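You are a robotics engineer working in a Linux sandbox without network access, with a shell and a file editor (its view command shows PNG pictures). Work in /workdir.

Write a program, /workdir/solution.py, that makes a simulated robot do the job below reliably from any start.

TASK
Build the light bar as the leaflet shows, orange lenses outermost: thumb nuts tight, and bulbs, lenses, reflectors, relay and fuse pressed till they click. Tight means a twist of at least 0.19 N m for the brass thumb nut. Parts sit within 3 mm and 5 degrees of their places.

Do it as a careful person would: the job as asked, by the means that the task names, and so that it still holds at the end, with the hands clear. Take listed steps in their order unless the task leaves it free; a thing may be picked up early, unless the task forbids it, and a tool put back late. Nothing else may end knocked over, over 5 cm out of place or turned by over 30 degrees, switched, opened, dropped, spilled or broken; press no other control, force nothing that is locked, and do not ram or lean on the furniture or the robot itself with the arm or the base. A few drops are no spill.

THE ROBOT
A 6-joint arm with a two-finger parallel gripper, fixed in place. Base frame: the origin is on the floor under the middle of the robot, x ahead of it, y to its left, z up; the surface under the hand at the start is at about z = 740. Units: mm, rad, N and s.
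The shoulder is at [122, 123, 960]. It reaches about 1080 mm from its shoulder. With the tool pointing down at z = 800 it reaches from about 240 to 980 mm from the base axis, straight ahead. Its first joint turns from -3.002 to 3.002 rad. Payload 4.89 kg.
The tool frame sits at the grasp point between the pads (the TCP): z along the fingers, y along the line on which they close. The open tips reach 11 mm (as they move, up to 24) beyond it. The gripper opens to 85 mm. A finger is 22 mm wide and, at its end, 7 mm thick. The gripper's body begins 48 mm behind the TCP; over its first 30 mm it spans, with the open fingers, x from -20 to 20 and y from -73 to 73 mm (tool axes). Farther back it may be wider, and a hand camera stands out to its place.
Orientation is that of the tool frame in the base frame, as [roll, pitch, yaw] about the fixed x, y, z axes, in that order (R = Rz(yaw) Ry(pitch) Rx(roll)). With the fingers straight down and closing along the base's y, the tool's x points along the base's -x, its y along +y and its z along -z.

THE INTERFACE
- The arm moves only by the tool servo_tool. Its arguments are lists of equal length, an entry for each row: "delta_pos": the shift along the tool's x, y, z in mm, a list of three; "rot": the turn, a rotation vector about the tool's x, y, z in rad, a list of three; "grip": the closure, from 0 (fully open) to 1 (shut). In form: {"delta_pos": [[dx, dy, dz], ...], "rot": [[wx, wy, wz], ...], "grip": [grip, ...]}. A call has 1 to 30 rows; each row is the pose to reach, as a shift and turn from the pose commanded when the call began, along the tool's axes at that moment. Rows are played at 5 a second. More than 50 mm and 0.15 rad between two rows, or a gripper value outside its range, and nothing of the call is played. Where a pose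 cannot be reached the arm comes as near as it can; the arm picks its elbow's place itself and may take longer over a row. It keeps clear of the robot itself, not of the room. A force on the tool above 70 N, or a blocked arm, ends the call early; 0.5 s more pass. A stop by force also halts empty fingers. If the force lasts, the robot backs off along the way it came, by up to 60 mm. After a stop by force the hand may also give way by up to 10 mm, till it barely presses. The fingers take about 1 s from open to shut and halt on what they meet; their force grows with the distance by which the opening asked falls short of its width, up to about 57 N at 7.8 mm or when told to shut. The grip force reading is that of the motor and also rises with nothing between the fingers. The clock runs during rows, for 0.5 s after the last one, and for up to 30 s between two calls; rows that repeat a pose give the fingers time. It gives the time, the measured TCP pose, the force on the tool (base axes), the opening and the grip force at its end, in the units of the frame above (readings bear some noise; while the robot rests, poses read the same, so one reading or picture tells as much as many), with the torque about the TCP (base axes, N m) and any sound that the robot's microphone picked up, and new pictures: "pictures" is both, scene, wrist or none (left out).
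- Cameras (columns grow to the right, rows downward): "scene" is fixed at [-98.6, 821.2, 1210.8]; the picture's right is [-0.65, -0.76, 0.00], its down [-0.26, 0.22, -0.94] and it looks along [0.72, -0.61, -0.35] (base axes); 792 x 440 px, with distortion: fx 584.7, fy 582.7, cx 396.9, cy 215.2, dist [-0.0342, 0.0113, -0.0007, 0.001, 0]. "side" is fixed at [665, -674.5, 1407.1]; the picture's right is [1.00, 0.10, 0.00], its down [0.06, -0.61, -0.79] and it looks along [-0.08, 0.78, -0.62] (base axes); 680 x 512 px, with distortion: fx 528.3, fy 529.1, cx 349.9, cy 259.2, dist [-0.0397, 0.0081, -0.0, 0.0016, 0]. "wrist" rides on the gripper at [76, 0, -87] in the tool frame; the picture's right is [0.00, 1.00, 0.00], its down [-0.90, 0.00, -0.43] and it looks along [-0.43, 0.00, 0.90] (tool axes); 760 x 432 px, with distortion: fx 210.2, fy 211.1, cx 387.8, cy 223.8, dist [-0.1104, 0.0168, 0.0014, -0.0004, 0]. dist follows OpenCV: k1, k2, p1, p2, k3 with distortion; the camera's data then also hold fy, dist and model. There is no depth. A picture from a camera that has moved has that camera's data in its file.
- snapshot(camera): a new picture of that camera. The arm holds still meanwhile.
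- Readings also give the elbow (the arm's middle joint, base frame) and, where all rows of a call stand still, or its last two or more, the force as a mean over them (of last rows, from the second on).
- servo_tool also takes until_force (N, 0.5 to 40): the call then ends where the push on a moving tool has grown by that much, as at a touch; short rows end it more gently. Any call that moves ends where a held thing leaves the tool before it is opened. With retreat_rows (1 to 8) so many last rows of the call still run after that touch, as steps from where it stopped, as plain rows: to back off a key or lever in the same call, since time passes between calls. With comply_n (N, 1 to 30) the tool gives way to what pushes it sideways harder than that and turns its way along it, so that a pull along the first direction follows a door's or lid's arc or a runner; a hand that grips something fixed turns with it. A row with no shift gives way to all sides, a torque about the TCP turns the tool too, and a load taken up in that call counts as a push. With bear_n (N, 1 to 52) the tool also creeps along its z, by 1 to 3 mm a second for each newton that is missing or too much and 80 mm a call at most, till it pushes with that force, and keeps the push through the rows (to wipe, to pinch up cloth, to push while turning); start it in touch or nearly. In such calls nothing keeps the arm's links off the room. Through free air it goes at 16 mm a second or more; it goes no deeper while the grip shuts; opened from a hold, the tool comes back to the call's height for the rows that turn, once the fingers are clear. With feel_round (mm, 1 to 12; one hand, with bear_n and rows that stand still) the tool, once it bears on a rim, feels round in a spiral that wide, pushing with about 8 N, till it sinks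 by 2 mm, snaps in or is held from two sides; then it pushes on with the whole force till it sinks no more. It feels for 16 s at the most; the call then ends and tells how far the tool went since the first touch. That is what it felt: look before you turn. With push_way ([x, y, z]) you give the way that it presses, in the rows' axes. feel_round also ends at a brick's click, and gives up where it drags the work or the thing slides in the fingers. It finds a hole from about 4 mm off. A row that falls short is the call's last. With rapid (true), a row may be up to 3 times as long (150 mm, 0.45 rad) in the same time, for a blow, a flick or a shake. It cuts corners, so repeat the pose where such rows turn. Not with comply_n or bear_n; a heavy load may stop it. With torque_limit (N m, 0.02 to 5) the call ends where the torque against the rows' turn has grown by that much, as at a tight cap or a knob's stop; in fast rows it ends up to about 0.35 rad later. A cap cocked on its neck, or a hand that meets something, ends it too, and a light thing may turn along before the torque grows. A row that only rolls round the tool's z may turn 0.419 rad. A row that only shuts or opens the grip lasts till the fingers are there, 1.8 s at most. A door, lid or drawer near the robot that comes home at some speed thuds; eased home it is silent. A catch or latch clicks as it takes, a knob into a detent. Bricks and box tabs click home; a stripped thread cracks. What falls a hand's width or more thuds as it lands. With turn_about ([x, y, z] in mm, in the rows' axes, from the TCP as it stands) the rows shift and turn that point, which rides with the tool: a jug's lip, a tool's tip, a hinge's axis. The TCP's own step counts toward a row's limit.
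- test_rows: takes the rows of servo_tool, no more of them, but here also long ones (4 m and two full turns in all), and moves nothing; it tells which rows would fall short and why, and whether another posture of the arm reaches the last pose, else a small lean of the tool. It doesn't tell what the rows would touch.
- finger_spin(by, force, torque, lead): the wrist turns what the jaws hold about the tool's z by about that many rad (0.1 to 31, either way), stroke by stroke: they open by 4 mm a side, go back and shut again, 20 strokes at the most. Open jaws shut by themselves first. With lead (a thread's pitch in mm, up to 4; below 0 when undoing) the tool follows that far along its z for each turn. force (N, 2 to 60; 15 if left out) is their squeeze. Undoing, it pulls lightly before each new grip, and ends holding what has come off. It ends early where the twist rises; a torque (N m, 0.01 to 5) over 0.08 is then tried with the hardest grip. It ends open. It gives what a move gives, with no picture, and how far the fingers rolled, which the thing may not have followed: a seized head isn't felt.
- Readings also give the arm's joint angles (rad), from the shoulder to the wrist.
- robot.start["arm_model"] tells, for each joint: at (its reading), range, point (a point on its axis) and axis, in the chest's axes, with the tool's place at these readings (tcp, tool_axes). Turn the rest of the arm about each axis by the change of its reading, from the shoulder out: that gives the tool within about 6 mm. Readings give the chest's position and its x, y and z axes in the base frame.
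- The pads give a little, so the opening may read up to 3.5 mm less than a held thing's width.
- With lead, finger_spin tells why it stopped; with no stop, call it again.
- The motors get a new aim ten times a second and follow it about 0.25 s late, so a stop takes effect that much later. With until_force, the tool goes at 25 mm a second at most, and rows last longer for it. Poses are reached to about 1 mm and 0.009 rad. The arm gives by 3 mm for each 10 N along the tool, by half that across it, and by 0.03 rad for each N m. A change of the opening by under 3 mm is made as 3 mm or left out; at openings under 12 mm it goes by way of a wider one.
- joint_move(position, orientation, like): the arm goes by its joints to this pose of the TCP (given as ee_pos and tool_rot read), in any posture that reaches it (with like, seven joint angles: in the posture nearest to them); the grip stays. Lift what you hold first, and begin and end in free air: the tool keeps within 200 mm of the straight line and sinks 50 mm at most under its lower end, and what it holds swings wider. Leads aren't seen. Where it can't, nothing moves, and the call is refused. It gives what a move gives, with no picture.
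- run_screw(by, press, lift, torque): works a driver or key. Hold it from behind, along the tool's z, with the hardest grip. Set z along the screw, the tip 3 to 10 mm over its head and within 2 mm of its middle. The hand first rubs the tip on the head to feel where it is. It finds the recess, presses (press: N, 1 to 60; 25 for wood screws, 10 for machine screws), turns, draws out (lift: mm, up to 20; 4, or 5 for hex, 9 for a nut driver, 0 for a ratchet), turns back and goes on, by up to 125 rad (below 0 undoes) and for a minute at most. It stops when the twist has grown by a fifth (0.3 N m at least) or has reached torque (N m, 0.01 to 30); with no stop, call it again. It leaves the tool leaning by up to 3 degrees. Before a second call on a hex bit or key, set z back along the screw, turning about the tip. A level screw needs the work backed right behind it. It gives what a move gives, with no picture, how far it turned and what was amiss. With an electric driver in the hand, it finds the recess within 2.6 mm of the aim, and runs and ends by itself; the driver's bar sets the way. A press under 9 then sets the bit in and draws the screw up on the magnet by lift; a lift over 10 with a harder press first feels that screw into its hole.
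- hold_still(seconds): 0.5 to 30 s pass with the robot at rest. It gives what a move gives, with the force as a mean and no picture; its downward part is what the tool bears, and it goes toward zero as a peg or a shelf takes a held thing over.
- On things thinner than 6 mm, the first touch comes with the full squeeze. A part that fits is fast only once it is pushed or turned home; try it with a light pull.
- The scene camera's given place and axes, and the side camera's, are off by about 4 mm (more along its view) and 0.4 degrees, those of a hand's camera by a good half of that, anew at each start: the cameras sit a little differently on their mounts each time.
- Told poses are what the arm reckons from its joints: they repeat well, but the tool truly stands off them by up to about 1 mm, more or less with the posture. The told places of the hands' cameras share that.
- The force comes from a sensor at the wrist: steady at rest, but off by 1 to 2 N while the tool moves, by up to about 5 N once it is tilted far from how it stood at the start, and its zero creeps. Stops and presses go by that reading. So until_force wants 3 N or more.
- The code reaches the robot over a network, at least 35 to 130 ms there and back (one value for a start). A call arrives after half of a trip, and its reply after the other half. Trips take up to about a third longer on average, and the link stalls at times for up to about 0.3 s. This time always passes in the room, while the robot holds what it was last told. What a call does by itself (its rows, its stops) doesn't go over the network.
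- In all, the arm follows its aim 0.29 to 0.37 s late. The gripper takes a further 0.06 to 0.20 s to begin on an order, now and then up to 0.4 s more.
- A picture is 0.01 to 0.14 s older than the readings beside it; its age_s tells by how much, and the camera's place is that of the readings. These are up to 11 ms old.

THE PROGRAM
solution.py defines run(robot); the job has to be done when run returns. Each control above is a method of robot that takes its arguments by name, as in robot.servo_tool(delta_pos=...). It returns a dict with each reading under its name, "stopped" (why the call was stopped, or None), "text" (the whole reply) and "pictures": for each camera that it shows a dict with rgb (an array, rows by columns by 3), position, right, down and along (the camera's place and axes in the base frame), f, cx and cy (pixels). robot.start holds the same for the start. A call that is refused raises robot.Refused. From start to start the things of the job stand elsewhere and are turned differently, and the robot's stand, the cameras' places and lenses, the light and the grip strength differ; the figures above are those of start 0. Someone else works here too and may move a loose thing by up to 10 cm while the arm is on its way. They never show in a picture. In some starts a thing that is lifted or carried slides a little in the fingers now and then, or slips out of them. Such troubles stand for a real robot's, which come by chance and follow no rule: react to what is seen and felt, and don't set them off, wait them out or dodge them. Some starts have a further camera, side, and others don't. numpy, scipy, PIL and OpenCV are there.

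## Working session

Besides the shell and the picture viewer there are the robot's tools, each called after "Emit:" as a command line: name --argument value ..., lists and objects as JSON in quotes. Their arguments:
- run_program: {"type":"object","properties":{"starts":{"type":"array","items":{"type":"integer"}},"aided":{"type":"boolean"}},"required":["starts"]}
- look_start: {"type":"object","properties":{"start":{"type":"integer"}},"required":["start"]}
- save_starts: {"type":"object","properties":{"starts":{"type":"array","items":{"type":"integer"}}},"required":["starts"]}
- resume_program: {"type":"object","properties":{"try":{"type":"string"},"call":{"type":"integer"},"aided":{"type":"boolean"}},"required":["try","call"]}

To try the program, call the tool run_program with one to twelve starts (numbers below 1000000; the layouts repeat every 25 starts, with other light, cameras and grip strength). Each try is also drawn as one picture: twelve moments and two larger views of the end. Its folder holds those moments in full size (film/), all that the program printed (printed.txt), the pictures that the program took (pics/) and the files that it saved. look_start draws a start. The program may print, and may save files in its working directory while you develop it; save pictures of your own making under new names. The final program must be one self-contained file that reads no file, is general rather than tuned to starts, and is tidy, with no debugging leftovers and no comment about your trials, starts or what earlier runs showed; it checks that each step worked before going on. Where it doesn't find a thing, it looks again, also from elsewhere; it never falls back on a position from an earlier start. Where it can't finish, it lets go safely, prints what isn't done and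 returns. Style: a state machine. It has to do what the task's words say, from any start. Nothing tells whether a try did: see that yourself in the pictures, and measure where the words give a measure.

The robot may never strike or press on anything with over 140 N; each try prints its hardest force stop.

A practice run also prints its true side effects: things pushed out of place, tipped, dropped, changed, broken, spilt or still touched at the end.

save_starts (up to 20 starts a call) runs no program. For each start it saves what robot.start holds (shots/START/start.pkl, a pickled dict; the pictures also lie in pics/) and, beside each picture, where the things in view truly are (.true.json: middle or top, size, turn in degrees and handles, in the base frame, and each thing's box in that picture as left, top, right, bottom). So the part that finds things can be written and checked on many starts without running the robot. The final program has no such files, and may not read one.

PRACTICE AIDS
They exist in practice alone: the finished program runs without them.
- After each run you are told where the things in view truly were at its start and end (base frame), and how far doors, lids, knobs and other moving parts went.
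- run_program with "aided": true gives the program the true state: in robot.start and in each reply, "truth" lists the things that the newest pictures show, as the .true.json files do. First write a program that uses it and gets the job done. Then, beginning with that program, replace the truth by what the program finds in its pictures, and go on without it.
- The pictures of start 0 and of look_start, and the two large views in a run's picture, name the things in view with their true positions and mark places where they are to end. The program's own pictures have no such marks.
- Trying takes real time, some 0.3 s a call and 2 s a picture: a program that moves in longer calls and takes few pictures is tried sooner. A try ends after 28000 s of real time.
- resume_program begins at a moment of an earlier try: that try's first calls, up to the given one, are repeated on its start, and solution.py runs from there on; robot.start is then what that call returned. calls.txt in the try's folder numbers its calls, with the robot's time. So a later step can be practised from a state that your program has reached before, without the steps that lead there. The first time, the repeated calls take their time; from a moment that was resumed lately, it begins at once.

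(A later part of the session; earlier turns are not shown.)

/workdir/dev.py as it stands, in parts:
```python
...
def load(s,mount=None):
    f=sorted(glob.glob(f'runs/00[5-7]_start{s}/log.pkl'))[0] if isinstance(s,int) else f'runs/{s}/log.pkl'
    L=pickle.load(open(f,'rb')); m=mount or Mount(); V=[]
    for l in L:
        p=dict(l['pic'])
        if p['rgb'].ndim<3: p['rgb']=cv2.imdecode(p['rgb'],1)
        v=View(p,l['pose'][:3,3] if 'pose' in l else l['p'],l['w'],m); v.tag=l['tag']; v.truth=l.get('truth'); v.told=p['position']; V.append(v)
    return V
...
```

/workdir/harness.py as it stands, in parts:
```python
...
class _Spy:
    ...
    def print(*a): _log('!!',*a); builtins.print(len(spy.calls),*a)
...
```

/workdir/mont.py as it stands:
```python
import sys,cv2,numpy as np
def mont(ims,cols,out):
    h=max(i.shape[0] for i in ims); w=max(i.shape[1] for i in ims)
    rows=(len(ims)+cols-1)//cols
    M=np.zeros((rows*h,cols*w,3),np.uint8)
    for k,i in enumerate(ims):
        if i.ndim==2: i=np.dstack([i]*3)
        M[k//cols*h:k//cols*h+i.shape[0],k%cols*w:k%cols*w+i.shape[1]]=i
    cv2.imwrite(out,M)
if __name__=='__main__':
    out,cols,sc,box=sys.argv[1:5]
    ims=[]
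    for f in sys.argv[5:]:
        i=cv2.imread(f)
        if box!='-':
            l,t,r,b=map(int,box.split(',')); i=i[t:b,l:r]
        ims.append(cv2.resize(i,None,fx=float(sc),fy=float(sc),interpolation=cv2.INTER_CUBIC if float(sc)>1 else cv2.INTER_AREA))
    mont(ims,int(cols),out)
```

Emit:
run_program --starts '[149,150,151,153,154,155,157,158,159,164,165,173]'

```text
start 149: the program ran to its end; ended at 1955 s after 860 calls; force stops 0; side effects: none; picture: runs/038_start149/film.png
truly, at the start (base frame, mm): white light bar middle [684.0, 220.0, 760.0], turned -96.0 degrees; black gasket middle [775.0, 565.0, 759.0], turned -90.0 degrees; grey lamp back middle [690.0, 565.0, 756.0], turned -90.0 degrees; black gasket middle [775.0, -135.0, 759.0], turned -90.0 degrees; grey lamp back middle [690.0, -135.0, 757.0], turned -90.0 degrees; brass thumb nut middle [488.0, 467.0, 758.0], turned 117.0 degrees; led bulb middle [557.0, 608.0, 756.0], turned -169.0 degrees; brass thumb nut middle [543.0, 577.0, 758.0], turned -90.0 degrees; led bulb middle [495.0, 638.0, 756.0], turned -33.0 degrees; orange lens middle [609.0, 638.0, 763.0], turned -90.0 degrees; red lens middle [609.0, 565.0, 763.0], turned -90.0 degrees; round reflector middle [609.0, 492.0, 754.0], turned -90.0 degrees; blue relay middle [487.0, 571.0, 763.0], turned -164.0 degrees; brass thumb nut middle [525.0, -92.0, 758.0], turned -139.0 degrees; led bulb middle [536.0, -154.0, 756.0], turned 50.0 degrees; brass thumb nut middle [490.0, -191.0, 758.0], turned -106.0 degrees
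truly, at the end (base frame, mm): white light bar middle [684.0, 219.0, 760.0], turned -96.0 degrees; black gasket middle [726.0, 356.0, 756.0], turned -96.0 degrees; grey lamp back middle [726.0, 356.0, 765.0], turned -96.0 degrees; black gasket middle [694.0, 78.0, 756.0], turned 84.0 degrees; grey lamp back middle [694.0, 78.0, 765.0], turned 84.0 degrees; brass thumb nut middle [718.0, 294.0, 777.0], turned 72.0 degrees; led bulb middle [728.0, 381.0, 776.0], turned -52.0 degrees; brass thumb nut middle [732.0, 417.0, 777.0], turned -114.0 degrees; led bulb middle [722.0, 330.0, 776.0], turned 159.0 degrees; orange lens middle [728.0, 381.0, 783.0], turned -96.0 degrees; red lens middle [722.0, 330.0, 783.0], turned -96.0 degrees; round reflector middle [664.0, 363.0, 759.0], turned -111.0 degrees; blue relay middle [714.0, 217.0, 780.0], turned 85.0 degrees; brass thumb nut middle [687.0, 16.0, 777.0], turned -148.0 degrees; led bulb middle [697.0, 103.0, 776.0], turned -111.0 degrees; brass thumb nut middle [701.0, 139.0, 777.0], turned -81.0 degrees
relay: the part isn't fast yet
Not done: relay, fuse

start 150: the program ran to its end; ended at 1313 s after 573 calls; force stops 0; side effects: none; picture: runs/038_start150/film.png
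truly, at the start (base frame, mm): white light bar middle [701.0, 177.0, 760.0], turned -92.0 degrees; black gasket middle [825.0, 515.0, 759.0], turned -90.0 degrees; grey lamp back middle [740.0, 515.0, 756.0], turned -90.0 degrees; black gasket middle [836.0, -186.0, 759.0], turned -93.0 degrees; grey lamp back middle [751.0, -182.0, 757.0], turned -93.0 degrees; brass thumb nut middle [593.0, 589.0, 758.0], turned -90.0 degrees; led bulb middle [805.0, 632.0, 747.0], turned 85.0 degrees; brass thumb nut middle [604.0, 490.0, 758.0], turned 83.0 degrees; led bulb middle [540.0, 418.0, 756.0], turned 25.0 degrees; orange lens middle [659.0, 588.0, 763.0], turned -90.0 degrees; red lens middle [659.0, 515.0, 763.0], turned -90.0 degrees; round reflector middle [659.0, 442.0, 754.0], turned -90.0 degrees; blue relay middle [547.0, 458.0, 763.0], turned -176.0 degrees; brass thumb nut middle [539.0, -231.0, 758.0], turned -104.0 degrees; led bulb middle [564.0, -84.0, 756.0], turned -177.0 degrees; brass thumb nut middle [599.0, -120.0, 758.0], turned -94.0 degrees
truly, at the end (base frame, mm): white light bar middle [701.0, 177.0, 760.0], turned -92.0 degrees; black gasket middle [730.0, 316.0, 756.0], turned -92.0 degrees; grey lamp back middle [731.0, 316.0, 765.0], turned -91.0 degrees; black gasket middle [723.0, 36.0, 756.0], turned -91.0 degrees; grey lamp back middle [723.0, 36.0, 765.0], turned -91.0 degrees; brass thumb nut middle [729.0, 254.0, 777.0], turned -121.0 degrees; led bulb middle [730.0, 290.0, 776.0], turned 137.0 degrees; brass thumb nut middle [732.0, 378.0, 777.0], turned 59.0 degrees; led bulb middle [731.0, 342.0, 776.0], turned -16.0 degrees; orange lens middle [731.0, 342.0, 783.0], turned -91.0 degrees; red lens middle [730.0, 290.0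, 783.0], turned -91.0 degrees; round reflector middle [668.0, 318.0, 759.0], turned -96.0 degrees; blue relay middle [731.0, 176.0, 775.0], turned -92.0 degrees; brass thumb nut middle [725.0, 98.0, 777.0], turned -79.0 degrees; led bulb middle [722.0, 10.0, 776.0], turned 103.0 degrees; brass thumb nut middle [721.0, -26.0, 777.0], turned -109.0 degrees
left inner bulb: the fingers missed the part
The light bar is built.

start 151: the program ran to its end; ended at 1434 s after 646 calls; force stops 0; side effects: none; picture: runs/038_start151/film.png
truly, at the start (base frame, mm): white light bar middle [830.0, 211.0, 760.0], turned -90.0 degrees; black gasket middle [927.0, 580.0, 759.0], turned -86.0 degrees; grey lamp back middle [842.0, 574.0, 756.0], turned -86.0 degrees; black gasket middle [925.0, -135.0, 759.0], turned -90.0 degrees; grey lamp back middle [837.0, -185.0, 757.0], turned -94.0 degrees; brass thumb nut middle [705.0, 609.0, 758.0], turned -2.0 degrees; led bulb middle [643.0, 509.0, 756.0], turned 57.0 degrees; brass thumb nut middle [701.0, 549.0, 758.0], turned 121.0 degrees; led bulb middle [658.0, 564.0, 756.0], turned -11.0 degrees; orange lens middle [762.0, 659.0, 763.0], turned -135.0 degrees; red lens middle [762.0, 569.0, 763.0], turned -86.0 degrees; round reflector middle [766.0, 496.0, 754.0], turned -86.0 degrees; blue relay middle [650.0, 458.0, 763.0], turned -96.0 degrees; brass thumb nut middle [588.0, -42.0, 749.0], turned -94.0 degrees; led bulb middle [670.0, -100.0, 756.0], turned 148.0 degrees; brass thumb nut middle [614.0, -250.0, 752.0], turned -2.0 degrees
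truly, at the end (base frame, mm): white light bar middle [827.0, 211.0, 760.0], turned -90.0 degrees; black gasket middle [853.0, 350.0, 756.0], turned -90.0 degrees; grey lamp back middle [853.0, 350.0, 765.0], turned -91.0 degrees; black gasket middle [853.0, 71.0, 756.0], turned -90.0 degrees; grey lamp back middle [853.0, 70.0, 765.0], turned -90.0 degrees; brass thumb nut middle [853.0, 289.0, 777.0], turned -31.0 degrees; led bulb middle [853.0, 377.0, 776.0], turned -120.0 degrees; brass thumb nut middle [853.0, 413.0, 777.0], turned 93.0 degrees; led bulb middle [853.0, 325.0, 776.0], turned 178.0 degrees; orange lens middle [853.0, 377.0, 783.0], turned -90.0 degrees; red lens middle [853.0, 325.0, 783.0], turned -91.0 degrees; round reflector middle [791.0, 351.0, 759.0], turned -107.0 degrees; blue relay middle [857.0, 211.0, 775.0], turned -90.0 degrees; brass thumb nut middle [853.0, 9.0, 777.0], turned 5.0 degrees; led bulb middle [853.0, 45.0, 776.0], turned 105.0 degrees; brass thumb nut middle [853.0, 133.0, 777.0], turned -46.0 degrees
relay: the part isn't fast yet
The light bar is built.

start 153: the program ran to its end; ended at 1406 s after 591 calls; force stops 0; side effects: none; picture: runs/038_start153/film.png
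truly, at the start (base frame, mm): white light bar middle [778.0, 206.0, 760.0], turned -82.0 degrees; black gasket middle [825.0, 565.0, 759.0], turned -90.0 degrees; grey lamp back middle [740.0, 565.0, 756.0], turned -90.0 degrees; black gasket middle [825.0, -135.0, 759.0], turned -90.0 degrees; grey lamp back middle [740.0, -135.0, 757.0], turned -90.0 degrees; brass thumb nut middle [559.0, 651.0, 758.0], turned 38.0 degrees; led bulb middle [517.0, 549.0, 750.0], turned -150.0 degrees; brass thumb nut middle [593.0, 577.0, 758.0], turned -90.0 degrees; led bulb middle [499.0, 529.0, 747.0], turned -41.0 degrees; orange lens middle [659.0, 638.0, 763.0], turned -90.0 degrees; red lens middle [659.0, 565.0, 763.0], turned -90.0 degrees; round reflector middle [659.0, 492.0, 754.0], turned -90.0 degrees; blue relay middle [580.0, 451.0, 759.0], turned -79.0 degrees; brass thumb nut middle [756.0, -255.0, 752.0], turned -176.0 degrees; led bulb middle [625.0, -86.0, 756.0], turned -129.0 degrees; brass thumb nut middle [593.0, -168.0, 758.0], turned 123.0 degrees
truly, at the end (base frame, mm): white light bar middle [773.0, 205.0, 760.0], turned -81.0 degrees; black gasket middle [777.0, 348.0, 756.0], turned -82.0 degrees; grey lamp back middle [778.0, 347.0, 765.0], turned -81.0 degrees; black gasket middle [819.0, 70.0, 756.0], turned -81.0 degrees; grey lamp back middle [820.0, 70.0, 765.0], turned -81.0 degrees; brass thumb nut middle [787.0, 286.0, 777.0], turned -17.0 degrees; led bulb middle [774.0, 373.0, 776.0], turned -141.0 degrees; brass thumb nut middle [768.0, 408.0, 777.0], turned -107.0 degrees; led bulb middle [782.0, 321.0, 776.0], turned 24.0 degrees; orange lens middle [774.0, 373.0, 783.0], turned -81.0 degrees; red lens middle [782.0, 321.0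, 783.0], turned -81.0 degrees; round reflector middle [716.0, 338.0, 759.0], turned -90.0 degrees; blue relay middle [803.0, 209.0, 775.0], turned -81.0 degrees; brass thumb nut middle [829.0, 9.0, 777.0], turned 66.0 degrees; led bulb middle [823.0, 44.0, 776.0], turned 68.0 degrees; brass thumb nut middle [810.0, 131.0, 777.0], turned 175.0 degrees
left orange lens: the fingers missed the part
The light bar is built.

start 154: the program ran to its end; ended at 1296 s after 582 calls; force stops 0; side effects: none; picture: runs/038_start154/film.png
truly, at the start (base frame, mm): white light bar middle [815.0, 210.0, 760.0], turned -87.0 degrees; black gasket middle [929.0, 585.0, 759.0], turned -86.0 degrees; grey lamp back middle [848.0, 543.0, 756.0], turned 87.0 degrees; black gasket middle [925.0, -135.0, 759.0], turned -90.0 degrees; grey lamp back middle [840.0, -135.0, 757.0], turned -90.0 degrees; brass thumb nut middle [663.0, 646.0, 758.0], turned -139.0 degrees; led bulb middle [614.0, 617.0, 747.0], turned 52.0 degrees; brass thumb nut middle [697.0, 579.0, 758.0], turned -86.0 degrees; led bulb middle [611.0, 537.0, 747.0], turned -177.0 degrees; orange lens middle [748.0, 640.0, 763.0], turned 37.0 degrees; red lens middle [764.0, 572.0, 763.0], turned -86.0 degrees; round reflector middle [769.0, 499.0, 754.0], turned -86.0 degrees; blue relay middle [660.0, 471.0, 763.0], turned -93.0 degrees; brass thumb nut middle [878.0, -244.0, 750.0], turned 17.0 degrees; led bulb middle [748.0, -211.0, 756.0], turned -107.0 degrees; brass thumb nut middle [696.0, -173.0, 758.0], turned 71.0 degrees
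truly, at the end (base frame, mm): white light bar middle [814.0, 210.0, 760.0], turned -87.0 degrees; black gasket middle [832.0, 351.0, 756.0], turned -87.0 degrees; grey lamp back middle [832.0, 352.0, 765.0], turned 93.0 degrees; black gasket middle [848.0, 72.0, 756.0], turned -87.0 degrees; grey lamp back middle [849.0, 72.0, 765.0], turned -87.0 degrees; brass thumb nut middle [836.0, 290.0, 777.0], turned -171.0 degrees; led bulb middle [834.0, 326.0, 776.0], turned 4.0 degrees; brass thumb nut middle [828.0, 413.0, 777.0], turned -116.0 degrees; led bulb middle [831.0, 377.0, 776.0], turned 48.0 degrees; orange lens middle [831.0, 377.0, 783.0], turned 93.0 degrees; red lens middle [834.0, 326.0, 783.0], turned -86.0 degrees; round reflector middle [770.0, 348.0, 759.0], turned -93.0 degrees; blue relay middle [844.0, 211.0, 775.0], turned -87.0 degrees; brass thumb nut middle [845.0, 134.0, 777.0], turned 61.0 degrees; led bulb middle [847.0, 98.0, 776.0], turned -72.0 degrees; brass thumb nut middle [852.0, 10.0, 777.0], turned 128.0 degrees
The light bar is built.

start 155: the program ran to its end; ended at 1431 s after 594 calls; force stops 0; side effects: none; picture: runs/038_start155/film.png
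truly, at the start (base frame, mm): white light bar middle [613.0, 488.0, 760.0], turned -45.0 degrees; black gasket middle [398.0, 777.0, 759.0], turned -43.0 degrees; grey lamp back middle [340.0, 715.0, 757.0], turned -43.0 degrees; black gasket middle [901.0, 267.0, 759.0], turned -49.0 degrees; grey lamp back middle [836.0, 211.0, 756.0], turned -49.0 degrees; brass thumb nut middle [103.0, 655.0, 749.0], turned 136.0 degrees; led bulb middle [180.0, 606.0, 763.0], turned -43.0 degrees; brass thumb nut middle [231.0, 616.0, 758.0], turned -43.0 degrees; led bulb middle [186.0, 652.0, 756.0], turned -75.0 degrees; orange lens middle [206.0, 710.0, 763.0], turned 89.0 degrees; red lens middle [285.0, 656.0, 763.0], turned -43.0 degrees; round reflector middle [338.0, 606.0, 754.0], turned -43.0 degrees; blue relay middle [304.0, 867.0, 754.0], turned 111.0 degrees; brass thumb nut middle [714.0, 236.0, 758.0], turned -71.0 degrees; led bulb middle [721.0, 183.0, 756.0], turned 33.0 degrees; brass thumb nut middle [750.0, 8.0, 758.0], turned -16.0 degrees
truly, at the end (base frame, mm): white light bar middle [612.0, 487.0, 760.0], turned -45.0 degrees; black gasket middle [532.0, 605.0, 756.0], turned 135.0 degrees; grey lamp back middle [532.0, 604.0, 765.0], turned 135.0 degrees; black gasket middle [730.0, 406.0, 756.0], turned -45.0 degrees; grey lamp back middle [730.0, 406.0, 765.0], turned -45.0 degrees; brass thumb nut middle [686.0, 450.0, 777.0], turned 14.0 degrees; led bulb middle [550.0, 586.0, 776.0], turned -60.0 degrees; brass thumb nut middle [488.0, 648.0, 777.0], turned -68.0 degrees; led bulb middle [513.0, 623.0, 776.0], turned -45.0 degrees; orange lens middle [513.0, 623.0, 783.0], turned -45.0 degrees; red lens middle [550.0, 586.0, 783.0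], turned 135.0 degrees; round reflector middle [488.0, 561.0, 759.0], turned -50.0 degrees; blue relay middle [634.0, 508.0, 775.0], turned -45.0 degrees; brass thumb nut middle [576.0, 561.0, 777.0], turned -1.0 degrees; led bulb middle [748.0, 388.0, 776.0], turned 165.0 degrees; brass thumb nut middle [773.0, 362.0, 777.0], turned -4.0 degrees
left inner thumb nut: the fingers missed the part
left inner thumb nut: the fingers met something on their way down
The light bar is built.

start 157: the program ran to its end; ended at 1407 s after 650 calls; force stops 0; side effects: none; picture: runs/038_start157/film.png
truly, at the start (base frame, mm): white light bar middle [736.0, 172.0, 760.0], turned -89.0 degrees; black gasket middle [825.0, 515.0, 759.0], turned -90.0 degrees; grey lamp back middle [740.0, 515.0, 756.0], turned -90.0 degrees; black gasket middle [825.0, -185.0, 759.0], turned -90.0 degrees; grey lamp back middle [740.0, -185.0, 757.0], turned -90.0 degrees; brass thumb nut middle [594.0, 571.0, 758.0], turned -145.0 degrees; led bulb middle [545.0, 608.0, 756.0], turned -12.0 degrees; brass thumb nut middle [593.0, 527.0, 758.0], turned -90.0 degrees; led bulb middle [502.0, 526.0, 747.0], turned 170.0 degrees; orange lens middle [659.0, 588.0, 763.0], turned -90.0 degrees; red lens middle [659.0, 515.0, 763.0], turned -90.0 degrees; round reflector middle [659.0, 442.0, 754.0], turned -90.0 degrees; blue relay middle [585.0, 447.0, 768.0], turned -90.0 degrees; brass thumb nut middle [772.0, -307.0, 752.0], turned -7.0 degrees; led bulb middle [488.0, -161.0, 747.0], turned 9.0 degrees; brass thumb nut middle [593.0, -173.0, 758.0], turned -90.0 degrees
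truly, at the end (base frame, mm): white light bar middle [736.0, 172.0, 760.0], turned -89.0 degrees; black gasket middle [760.0, 312.0, 756.0], turned -89.0 degrees; grey lamp back middle [760.0, 313.0, 765.0], turned -89.0 degrees; black gasket middle [764.0, 33.0, 756.0], turned -89.0 degrees; grey lamp back middle [764.0, 32.0, 765.0], turned -89.0 degrees; brass thumb nut middle [760.0, 251.0, 777.0], turned -175.0 degrees; led bulb middle [759.0, 339.0, 776.0], turned -77.0 degrees; brass thumb nut middle [759.0, 375.0, 777.0], turned -117.0 degrees; led bulb middle [760.0, 287.0, 776.0], turned -109.0 degrees; orange lens middle [759.0, 339.0, 783.0], turned -89.0 degrees; red lens middle [760.0, 287.0, 783.0], turned -89.0 degrees; round reflector middle [698.0, 312.0, 759.0], turned -107.0 degrees; blue relay middle [766.0, 172.0, 775.0], turned -89.0 degrees; brass thumb nut middle [763.0, 95.0, 777.0], turned -62.0 degrees; led bulb middle [764.0, 7.0, 776.0], turned 125.0 degrees; brass thumb nut middle [765.0, -29.0, 777.0], turned -79.0 degrees
left outer bulb: the fingers missed the part
relay: the part doesn't go onto its seat
The light bar is built.

start 158: the program ran to its end; ended at 1268 s after 574 calls; force stops 0; side effects: none; picture: runs/038_start158/film.png
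truly, at the start (base frame, mm): white light bar middle [564.0, 457.0, 760.0], turned -46.0 degrees; black gasket middle [396.0, 771.0, 759.0], turned -45.0 degrees; grey lamp back middle [336.0, 711.0, 757.0], turned -45.0 degrees; black gasket middle [891.0, 276.0, 759.0], turned -45.0 degrees; grey lamp back middle [831.0, 216.0, 757.0], turned -45.0 degrees; brass thumb nut middle [267.0, 447.0, 749.0], turned -34.0 degrees; led bulb middle [189.0, 581.0, 756.0], turned -97.0 degrees; brass thumb nut middle [223.0, 615.0, 758.0], turned -45.0 degrees; led bulb middle [233.0, 552.0, 756.0], turned -61.0 degrees; orange lens middle [166.0, 664.0, 763.0], turned -38.0 degrees; red lens middle [279.0, 653.0, 763.0], turned -45.0 degrees; round reflector middle [320.0, 602.0, 754.0], turned -63.0 degrees; blue relay middle [209.0, 726.0, 763.0], turned 151.0 degrees; brass thumb nut middle [670.0, 173.0, 758.0], turned -86.0 degrees; led bulb middle [655.0, 39.0, 747.0], turned -120.0 degrees; brass thumb nut middle [718.0, 120.0, 758.0], turned -45.0 degrees
truly, at the end (base frame, mm): white light bar middle [564.0, 457.0, 760.0], turned -45.0 degrees; black gasket middle [484.0, 574.0, 756.0], turned 135.0 degrees; grey lamp back middle [485.0, 575.0, 765.0], turned 135.0 degrees; black gasket middle [682.0, 375.0, 756.0], turned -45.0 degrees; grey lamp back middle [681.0, 375.0, 765.0], turned -45.0 degrees; brass thumb nut middle [528.0, 530.0, 777.0], turned -50.0 degrees; led bulb middle [503.0, 556.0, 776.0], turned 150.0 degrees; brass thumb nut middle [441.0, 619.0, 777.0], turned -65.0 degrees; led bulb middle [466.0, 593.0, 776.0], turned -30.0 degrees; orange lens middle [466.0, 593.0, 783.0], turned 135.0 degrees; red lens middle [503.0, 556.0,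 782.0], turned 135.0 degrees; round reflector middle [440.0, 531.0, 759.0], turned -79.0 degrees; blue relay middle [586.0, 478.0, 775.0], turned -45.0 degrees; brass thumb nut middle [725.0, 331.0, 777.0], turned -88.0 degrees; led bulb middle [663.0, 394.0, 776.0], turned -50.0 degrees; brass thumb nut middle [638.0, 419.0, 777.0], turned -34.0 degrees
The light bar is built.

start 159: the program ran to its end; ended at 1291 s after 605 calls; force stops 0; side effects: none; picture: runs/038_start159/film.png
truly, at the start (base frame, mm): white light bar middle [792.0, 211.0, 760.0], turned -96.0 degrees; black gasket middle [925.0, 565.0, 759.0], turned -90.0 degrees; grey lamp back middle [840.0, 565.0, 757.0], turned -90.0 degrees; black gasket middle [925.0, -135.0, 759.0], turned -90.0 degrees; grey lamp back middle [840.0, -135.0, 756.0], turned -90.0 degrees; brass thumb nut middle [643.0, 652.0, 758.0], turned 4.0 degrees; led bulb middle [617.0, 539.0, 747.0], turned 157.0 degrees; brass thumb nut middle [704.0, 582.0, 758.0], turned -37.0 degrees; led bulb middle [648.0, 583.0, 756.0], turned 91.0 degrees; orange lens middle [714.0, 676.0, 761.0], turned 61.0 degrees; red lens middle [776.0, 569.0, 763.0], turned 1.0 degrees; round reflector middle [759.0, 492.0, 754.0], turned -90.0 degrees; blue relay middle [649.0, 441.0, 758.0], turned -115.0 degrees; brass thumb nut middle [693.0, -61.0, 758.0], turned -90.0 degrees; led bulb middle [669.0, -189.0, 756.0], turned -25.0 degrees; brass thumb nut middle [738.0, -187.0, 758.0], turned 155.0 degrees
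truly, at the end (base frame, mm): white light bar middle [789.0, 210.0, 760.0], turned -96.0 degrees; black gasket middle [829.0, 346.0, 756.0], turned -96.0 degrees; grey lamp back middle [830.0, 346.0, 765.0], turned -96.0 degrees; black gasket middle [801.0, 68.0, 756.0], turned 84.0 degrees; grey lamp back middle [801.0, 68.0, 765.0], turned 84.0 degrees; brass thumb nut middle [807.0, 129.0, 777.0], turned -50.0 degrees; led bulb middle [832.0, 372.0, 776.0], turned -111.0 degrees; brass thumb nut middle [836.0, 408.0, 777.0], turned -50.0 degrees; led bulb middle [827.0, 320.0, 776.0], turned -156.0 degrees; orange lens middle [832.0, 372.0, 783.0], turned 84.0 degrees; red lens middle [827.0, 320.0, 783.0], turned 84.0 degrees; round reflector middle [768.0, 353.0, 759.0], turned -111.0 degrees; blue relay middle [819.0, 206.0, 775.0], turned -96.0 degrees; brass thumb nut middle [823.0, 285.0, 777.0], turned -71.0 degrees; led bulb middle [803.0, 94.0, 776.0], turned -112.0 degrees; brass thumb nut middle [794.0, 6.0, 777.0], turned -154.0 degrees
right outer thumb nut: the fingers met something on their way down
The light bar is built.

start 164: the program ran to its end; ended at 1539 s after 659 calls; force stops 0; side effects: none; picture: runs/038_start164/film.png
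truly, at the start (base frame, mm): white light bar middle [788.0, 223.0, 760.0], turned -87.0 degrees; black gasket middle [875.0, 565.0, 759.0], turned -90.0 degrees; grey lamp back middle [790.0, 565.0, 757.0], turned -90.0 degrees; black gasket middle [875.0, -135.0, 759.0], turned -90.0 degrees; grey lamp back middle [790.0, -135.0, 757.0], turned -90.0 degrees; brass thumb nut middle [599.0, 688.0, 752.0], turned 179.0 degrees; led bulb middle [618.0, 618.0, 756.0], turned -170.0 degrees; brass thumb nut middle [645.0, 559.0, 758.0], turned 43.0 degrees; led bulb middle [788.0, 680.0, 747.0], turned 97.0 degrees; orange lens middle [709.0, 638.0, 763.0], turned -90.0 degrees; red lens middle [709.0, 565.0, 763.0], turned -90.0 degrees; round reflector middle [709.0, 492.0, 754.0], turned -90.0 degrees; blue relay middle [641.0, 434.0, 754.0], turned -116.0 degrees; brass thumb nut middle [650.0, -82.0, 758.0], turned -162.0 degrees; led bulb middle [569.0, -130.0, 747.0], turned -161.0 degrees; brass thumb nut middle [591.0, 1.0, 749.0], turned 90.0 degrees
truly, at the end (base frame, mm): white light bar middle [788.0, 223.0, 760.0], turned -88.0 degrees; black gasket middle [808.0, 364.0, 756.0], turned -88.0 degrees; grey lamp back middle [808.0, 363.0, 765.0], turned -88.0 degrees; black gasket middle [820.0, 84.0, 756.0], turned -88.0 degrees; grey lamp back middle [820.0, 84.0, 765.0], turned -88.0 degrees; brass thumb nut middle [817.0, 146.0, 777.0], turned 176.0 degrees; led bulb middle [809.0, 338.0, 776.0], turned 160.0 degrees; brass thumb nut middle [805.0, 426.0, 777.0], turned 9.0 degrees; led bulb middle [806.0, 390.0, 776.0], turned 77.0 degrees; orange lens middle [806.0, 390.0, 783.0], turned -87.0 degrees; red lens middle [809.0, 338.0, 783.0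], turned -88.0 degrees; round reflector middle [746.0, 361.0, 759.0], turned -98.0 degrees; blue relay middle [818.0, 224.0, 775.0], turned 92.0 degrees; brass thumb nut middle [822.0, 22.0, 777.0], turned -161.0 degrees; led bulb middle [821.0, 58.0, 776.0], turned 137.0 degrees; brass thumb nut middle [810.0, 302.0, 777.0], turned -89.0 degrees
right inner bulb: the fingers met something on their way down
The light bar is built.

start 165: the program ran to its end; ended at 1604 s after 628 calls; force stops 0; side effects: none; picture: runs/038_start165/film.png
truly, at the start (base frame, mm): white light bar middle [659.0, 264.0, 760.0], turned -91.0 degrees; black gasket middle [784.0, 622.0, 759.0], turned -89.0 degrees; grey lamp back middle [699.0, 620.0, 756.0], turned -89.0 degrees; black gasket middle [781.0, -93.0, 759.0], turned -94.0 degrees; grey lamp back middle [696.0, -88.0, 757.0], turned -94.0 degrees; brass thumb nut middle [550.0, 690.0, 758.0], turned -89.0 degrees; led bulb middle [541.0, 482.0, 747.0], turned 44.0 degrees; brass thumb nut middle [552.0, 628.0, 758.0], turned -89.0 degrees; led bulb middle [514.0, 699.0, 756.0], turned -85.0 degrees; orange lens middle [616.0, 691.0, 763.0], turned -89.0 degrees; red lens middle [618.0, 618.0, 763.0], turned -89.0 degrees; round reflector middle [620.0, 545.0, 754.0], turned -89.0 degrees; blue relay middle [497.0, 568.0, 763.0], turned 151.0 degrees; brass thumb nut middle [463.0, -178.0, 752.0], turned 13.0 degrees; led bulb middle [718.0, -205.0, 747.0], turned -36.0 degrees; brass thumb nut middle [609.0, -20.0, 758.0], turned -28.0 degrees
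truly, at the end (base frame, mm): white light bar middle [658.0, 264.0, 760.0], turned -91.0 degrees; black gasket middle [688.0, 404.0, 756.0], turned -92.0 degrees; grey lamp back middle [688.0, 404.0, 765.0], turned -91.0 degrees; black gasket middle [681.0, 124.0, 756.0], turned -91.0 degrees; grey lamp back middle [681.0, 124.0, 765.0], turned 88.0 degrees; brass thumb nut middle [682.0, 186.0, 777.0], turned -135.0 degrees; led bulb middle [688.0, 430.0, 776.0], turned -13.0 degrees; brass thumb nut middle [689.0, 466.0, 777.0], turned -112.0 degrees; led bulb middle [687.0, 378.0, 776.0], turned 104.0 degrees; orange lens middle [688.0, 430.0, 783.0], turned -91.0 degrees; red lens middle [687.0, 378.0, 783.0], turned -91.0 degrees; round reflector middle [626.0, 405.0, 759.0], turned -107.0 degrees; blue relay middle [688.0, 264.0, 775.0], turned 89.0 degrees; brass thumb nut middle [679.0, 62.0, 777.0], turned 164.0 degrees; led bulb middle [682.0, 150.0, 776.0], turned 13.0 degrees; brass thumb nut middle [686.0, 342.0, 777.0], turned -10.0 degrees
right inner bulb: the fingers missed the part
right inner bulb: the fingers missed the part
The light bar is built.

start 173: the program ran to its end; ended at 1265 s after 543 calls; force stops 0; side effects: none; picture: runs/038_start173/film.png
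truly, at the start (base frame, mm): white light bar middle [704.0, 305.0, 760.0], turned -92.0 degrees; black gasket middle [825.0, 665.0, 759.0], turned -90.0 degrees; grey lamp back middle [740.0, 665.0, 756.0], turned -90.0 degrees; black gasket middle [825.0, -35.0, 759.0], turned -90.0 degrees; grey lamp back middle [740.0, -35.0, 757.0], turned -90.0 degrees; brass thumb nut middle [593.0, 739.0, 758.0], turned -90.0 degrees; led bulb middle [551.0, 708.0, 763.0], turned -90.0 degrees; brass thumb nut middle [593.0, 677.0, 758.0], turned -90.0 degrees; led bulb middle [508.0, 795.0, 747.0], turned -52.0 degrees; orange lens middle [659.0, 738.0, 763.0], turned -90.0 degrees; red lens middle [659.0, 665.0, 763.0], turned -90.0 degrees; round reflector middle [659.0, 592.0, 754.0], turned -90.0 degrees; blue relay middle [552.0, 587.0, 763.0], turned 110.0 degrees; brass thumb nut middle [554.0, 44.0, 758.0], turned -7.0 degrees; led bulb middle [590.0, 51.0, 756.0], turned 166.0 degrees; brass thumb nut middle [806.0, -144.0, 750.0], turned 81.0 degrees
truly, at the end (base frame, mm): white light bar middle [704.0, 305.0, 760.0], turned -92.0 degrees; black gasket middle [735.0, 443.0, 756.0], turned -92.0 degrees; grey lamp back middle [735.0, 444.0, 765.0], turned -92.0 degrees; black gasket middle [724.0, 165.0, 756.0], turned 88.0 degrees; grey lamp back middle [724.0, 164.0, 765.0], turned 88.0 degrees; brass thumb nut middle [727.0, 226.0, 777.0], turned -135.0 degrees; led bulb middle [736.0, 470.0, 776.0], turned -107.0 degrees; brass thumb nut middle [737.0, 506.0, 777.0], turned -118.0 degrees; led bulb middle [725.0, 190.0, 776.0], turned -99.0 degrees; orange lens middle [736.0, 470.0, 783.0], turned -92.0 degrees; red lens middle [734.0, 418.0, 783.0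], turned -92.0 degrees; round reflector middle [673.0, 446.0, 759.0], turned -120.0 degrees; blue relay middle [734.0, 304.0, 775.0], turned -92.0 degrees; brass thumb nut middle [733.0, 382.0, 777.0], turned 9.0 degrees; led bulb middle [734.0, 418.0, 776.0], turned 178.0 degrees; brass thumb nut middle [722.0, 102.0, 777.0], turned 133.0 degrees
The light bar is built.
```

```bash
cd /workdir; cat runs/038_start149/printed.txt; ls runs/038_start149; wc -l runs/038_start149/calls.txt; sed -n '560,600p' runs/038_start149/calls.txt | cut -c1-200; ls runs/038_start149/pics | tail -2
```

```text
relay: the part isn't fast yet
Not done: relay, fuse
calls.txt
film
film.png
pics
printed.txt
solution.py
860 runs/038_start149/calls.txt
560 1240.3 s servo_tool
561 1241.8 s servo_tool
562 1245.4 s servo_tool
563 1246.9 s servo_tool
564 1248.4 s servo_tool
565 1259.2 s servo_tool
566 1262.6 s servo_tool
567 1264.8 s servo_tool
568 1265.9 s servo_tool
569 1269.0 s servo_tool
570 1271.1 s servo_tool
571 1272.2 s servo_tool
572 1273.8 s servo_tool
573 1275.7 s servo_tool
574 1277.6 s servo_tool
575 1279.5 s servo_tool
576 1280.4 s servo_tool
577 1281.3 s servo_tool
578 1282.4 s servo_tool
579 1283.9 s servo_tool
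580 1288.5 s servo_tool
581 1290.0 s servo_tool
582 1291.6 s servo_tool
583 1295.0 s servo_tool
584 1298.5 s servo_tool
585 1300.7 s servo_tool
586 1302.0 s servo_tool
587 1304.5 s servo_tool
588 1306.0 s servo_tool
589 1307.0 s servo_tool
590 1308.7 s servo_tool
591 1310.6 s servo_tool
592 1312.5 s servo_tool
593 1314.4 s servo_tool
594 1315.3 s servo_tool
595 1316.2 s servo_tool
596 1317.2 s servo_tool
597 1318.2 s servo_tool
598 1319.5 s servo_tool
599 1321.1 s servo_tool
600 1322.0 s servo_tool
921_wrist.json
921_wrist.png
```

```bash
cd /workdir && python - <<'E'
import glob,json,numpy as np
F=sorted(glob.glob('runs/038_start149/pics/*_wrist.json'),key=lambda f:int(f.split('/')[-1].split('_')[0]))
print(json.load(open(F[-1])))
for f in F:
    n=int(f.split('/')[-1].split('_')[0])
    if 605<n<690: print(n,np.round(json.load(open(f))['position']),end='; ')
E
sed -n '600,615p' runs/038_start149/calls.txt | tr '\n' ';'; cat harness.py | head -60
```

```text
{'position': [341.3, -354.3, 941.5], 'right': [-0.0007, 1.0, -0.0005], 'down': [0.9017, 0.0008, 0.4323], 'along': [0.4323, -0.0002, -0.9017], 'f': 210.2, 'cx': 387.8, 'cy': 223.8, 'fy': 211.1, 'dist': [-0.1104, 0.0168, 0.0014, -0.0004, 0], 'model': 'radial', 'age_s': 0.035}
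606 [719. 309. 895.]; 615 [719. 306. 922.]; 616 [605.   7. 890.]; 617 [524. -53. 892.]; 618 [ 590. -130.  892.]; 619 [609.  14. 924.]; 623 [699. 127. 922.]; 624 [700. 130. 891.]; 633 [699. 128. 923.]; 635 [558. 535. 892.]; 636 [549. 440. 892.]; 637 [643. 440. 891.]; 638 [542. 455. 924.]; 642 [588. 351. 886.]; 643 [588. 351. 875.]; 664 [586. 352. 924.]; 665 [ 571. -180.  892.]; 666 [ 482. -207.  892.]; 667 [ 515. -294.  892.]; 668 [ 516. -211.  942.]; 673 [557.  92. 878.]; 674 [555.  94. 875.]; 600 1322.0 s servo_tool;601 1324.5 s servo_tool;602 1327.1 s servo_tool;603 1329.4 s servo_tool;604 1331.7 s servo_tool;605 1334.0 s servo_tool;606 1334.9 s servo_tool;607 1335.8 s servo_tool;608 1336.7 s servo_tool;609 1338.2 s servo_tool;610 1342.2 s servo_tool;611 1343.7 s servo_tool;612 1345.2 s servo_tool;613 1355.8 s servo_tool;614 1359.8 s servo_tool;615 1361.9 s servo_tool;

# ======== dev harness
import pickle, io, base64, time, traceback
np.set_printoptions(precision=2, suppress=True, linewidth=200)
_MODELS=[BAR,*BOARDS,LEAFLET,*KINDS,*KINDS.values()]
class _P(pickle.Pickler):
    def persistent_id(s,o):
        if isinstance(o,(Model,Kind)): return ('m',[o is m for m in _MODELS].index(True))
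        if isinstance(o,type) and o in (Thing,Job,Bench,Mount,Move): return ('c',o.__name__)
class _U(pickle.Unpickler):
    def persistent_load(s,p): return _MODELS[p[1]] if p[0]=='m' else globals()[p[1]]
def _dumps(o):
    f=io.BytesIO(); _P(f).dump(o); return f.getvalue()
_LOG=[]
def _log(*a): _LOG.append(' '.join(str(x) for x in a))
def _name(m): return KINDS[m].name if m in KINDS else 'bar' if m is BAR else 'leaflet' if m is LEAFLET else 'board'
class _Spy:
    def __init__(s,robot): s.r=robot; s.start=robot.start; s.Refused=robot.Refused; s.calls=[]; s.npic=0
    def __getattr__(s,name):
        def f(**kw):
            r=getattr(s.r,name)(**kw); q=dict(r); q['pictures']={k:{a:b for a,b in p.items() if a!='rgb'} for k,p in r['pictures'].items()}
            s.calls.append((name,kw,q))
            o={k:v for k,v in kw.items() if k not in('delta_pos','rot','grip','pictures','push_way')}
            extra=[l for l in r['text'].split('\n') if l.split(':')[0] not in ('time','ee_pos','tool_rot','wrist_force','moment','grip_width','grasp_force','joint angles','elbow','chest position','chest axes','mean force',"joints allow a turn about the tool's z of",'truth') and not l.startswith('stopped')]
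            _log(f"   #{len(s.calls)} t{r['time']:.0f} {name[:5]}{len(kw.get('grip',[]))}{'P' if r['pictures'] else ''} {o or ''} {r['ee_pos']} F{r['wrist_force']} Mz{r['moment'][2]} w{r['grip_width']} g{r['grasp_force']}",(r['stopped'] or '')[:60],'|'.join(extra)[:120])
            return r
        return f
_lk=likeness
def likeness(thing,views,*a,**k):
    p=thing.pose; m=thing.middle; r=_lk(thing,views,*a,**k)
    if len(views)<3 and not _Q or len(a)>1 and len(views)==3 and thing.model in KINDS: _log(f'   like {_name(thing.model)} {r:.2f} d{thing.middle-m} r{rotvec(thing.pose@inverse(p))/DEG}')
    return r
_HELD=[]; _SPY=[]; _Q=[]; _fh=find_in_hand
def find_in_hand(model,in_hand,skew,view):
    _HELD.append((len(_SPY[0].calls),KINDS[model].name,in_hand,skew)); _Q.append(1); t=_fh(model,in_hand,skew,view); _Q.pop(); n=inverse(view.tool)@t.pose
    _log(f'   held {t.likeness:.2f} d{apply(n,model.middle)-apply(in_hand,model.middle)} r{rotvec(n@inverse(in_hand))/DEG} at{t.middle}'); return t
def run(robot,save=True):
    spy=_Spy(robot); _SPY.append(spy); t0=time.time(); state=State.OVERVIEW; saves={}
    if _RESUME:
        bench,jobs,mount,start,surveys=_U(io.BytesIO(base64.b64decode(_RESUME))).load(); spy.start={**start,**robot.start,'arm_model':start['arm_model']}
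    b=Builder(spy)
    if _RESUME:
        b.bench=b.planner.bench=bench; b.jobs=jobs; b.arm.mount=mount; b.surveys=surveys; state=State.CHOOSE; bench.felt=[]
        for j,n in zip(jobs,leaflet_jobs()): j.spot=n.spot if not _ONLY else j.spot
    elif _ONLY: b.jobs=[b.jobs[i] for i in _ONLY]
    def wrap_(st):
        f=getattr(b,st.name.lower(),None)
        def g():
            if st is State.CHOOSE: saves[len(spy.calls)]=_dumps((b.bench,b.jobs,b.arm.mount,{k:spy.start[k] for k in('arm_model','chest position')},b.surveys))
            else: _log(st.name,b.job or '',f'@{len(spy.calls)} real{time.time()-t0:.0f}')
            r=f()
            if st is State.SURVEY: _log('   ',[(_name(t.model)[:6],round(float(t.likeness),1)) for t in b.bench.loose],'cloth',len(b.bench.cloth.points))
            if st is State.CALIBRATE: _log('   bar',b.bench.bar.pose[:3,3],'mount',b.arm.mount.pose[:3,3])
            if r is State.PICK:
                m=b.move; L=lambda p:int(angle_between(p[:3,2],-Z)/DEG*(1 if p[2,0]>-.02 else -1))
                _log(f'   part {b.part.middle} z{b.part.pose[:3,2]} {b.part.likeness:.2f} move {m.cost:.1f} final={m.final} skew {m.skew/DEG:.0f} lean {L(m.pose@m.grip)},{L(m.target@m.grip)} w{m.width:.1f} open{m.opening:.0f} tip{apply(m.grip,Z*finger_tip(m.width))}')
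            if st is State.INSERT: _log('   seat',b.seat[:3,3])
            return r
        setattr(b,st.name.lower(),g)
```

```bash
cd /workdir && python - <<'E'
import glob,json,numpy as np,cv2
from mont import mont
F=sorted(glob.glob('runs/038_start149/pics/*_wrist.json'),key=lambda f:int(f.split('/')[-1].split('_')[0]))
ims=[]
for f in F:
    n=int(f.split('/')[-1].split('_')[0])
    if 685<n<750:
        print(n,np.round(json.load(open(f))['position']),end='; ')
        if len(ims)<15:
            im=cv2.resize(cv2.imread(f[:-4]+'png')[:,130:630],None,fx=.8,fy=.8); cv2.putText(im,str(n),(5,20),0,.7,(0,255,255),2); ims.append(im)
mont(ims,4,'v/o.png')
E
sed -n '640,700p' runs/038_start149/calls.txt | awk '{printf "%s:%s ",$1,$2}'
```

```text
692 [555.  94. 924.]; 693 [428. 602. 891.]; 694 [438. 506. 892.]; 695 [532. 523. 890.]; 696 [414. 686. 846.]; 700 [715. 242. 930.]; 701 [713. 214. 934.]; 723 [704. 141. 950.]; 724 [623. 332. 972.]; 725 [535. 168. 974.]; 726 [705.  94. 972.]; 727 [714. 282. 891.]; 728 [633. 232. 892.]; 729 [691. 154. 893.]; 730 [628. 637. 941.]; 731 [570. 690. 941.]; 732 [491. 734. 941.]; 733 [402. 786. 941.]; 734 [402. 666. 942.]; 735 [522. 666. 941.]; 736 [615. 635. 941.]; 737 [675. 584. 941.]; 738 [731. 521. 942.]; 739 [641. 546. 941.]; 740 [521. 546. 941.]; 741 [401. 545. 941.]; 742 [402. 425. 942.]; 743 [522. 426. 941.]; 744 [642. 425. 941.]; 745 [762. 426. 942.]; 746 [762. 306. 942.]; 747 [641. 306. 942.]; 749 [521. 306. 941.]; 640:1410.6 641:1414.0 642:1415.5 643:1417.0 644:1422.9 645:1424.2 646:1425.3 647:1427.6 648:1429.5 649:1431.4 650:1433.3 651:1435.4 652:1437.5 653:1438.4 654:1439.3 655:1440.4 656:1441.6 657:1443.3 658:1444.2 659:1445.6 660:1447.9 661:1450.2 662:1452.5 663:1454.8 664:1455.7 665:1456.6 666:1457.9 667:1460.7 668:1462.6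 669:1464.5 670:1467.3 671:1468.8 672:1470.3 673:1476.8 674:1478.1 675:1479.5 676:1481.0 677:1482.7 678:1484.2 679:1485.8 680:1487.2 681:1488.5 682:1490.1 683:1491.6 684:1493.1 685:1494.7 686:1496.2 687:1497.9 688:1499.6 689:1501.3 690:1503.0 691:1504.6 692:1506.1 693:1507.6 694:1509.1 695:1510.6 696:1512.2 697:1513.7 698:1515.2 699:1516.7 700:1518.2 
```

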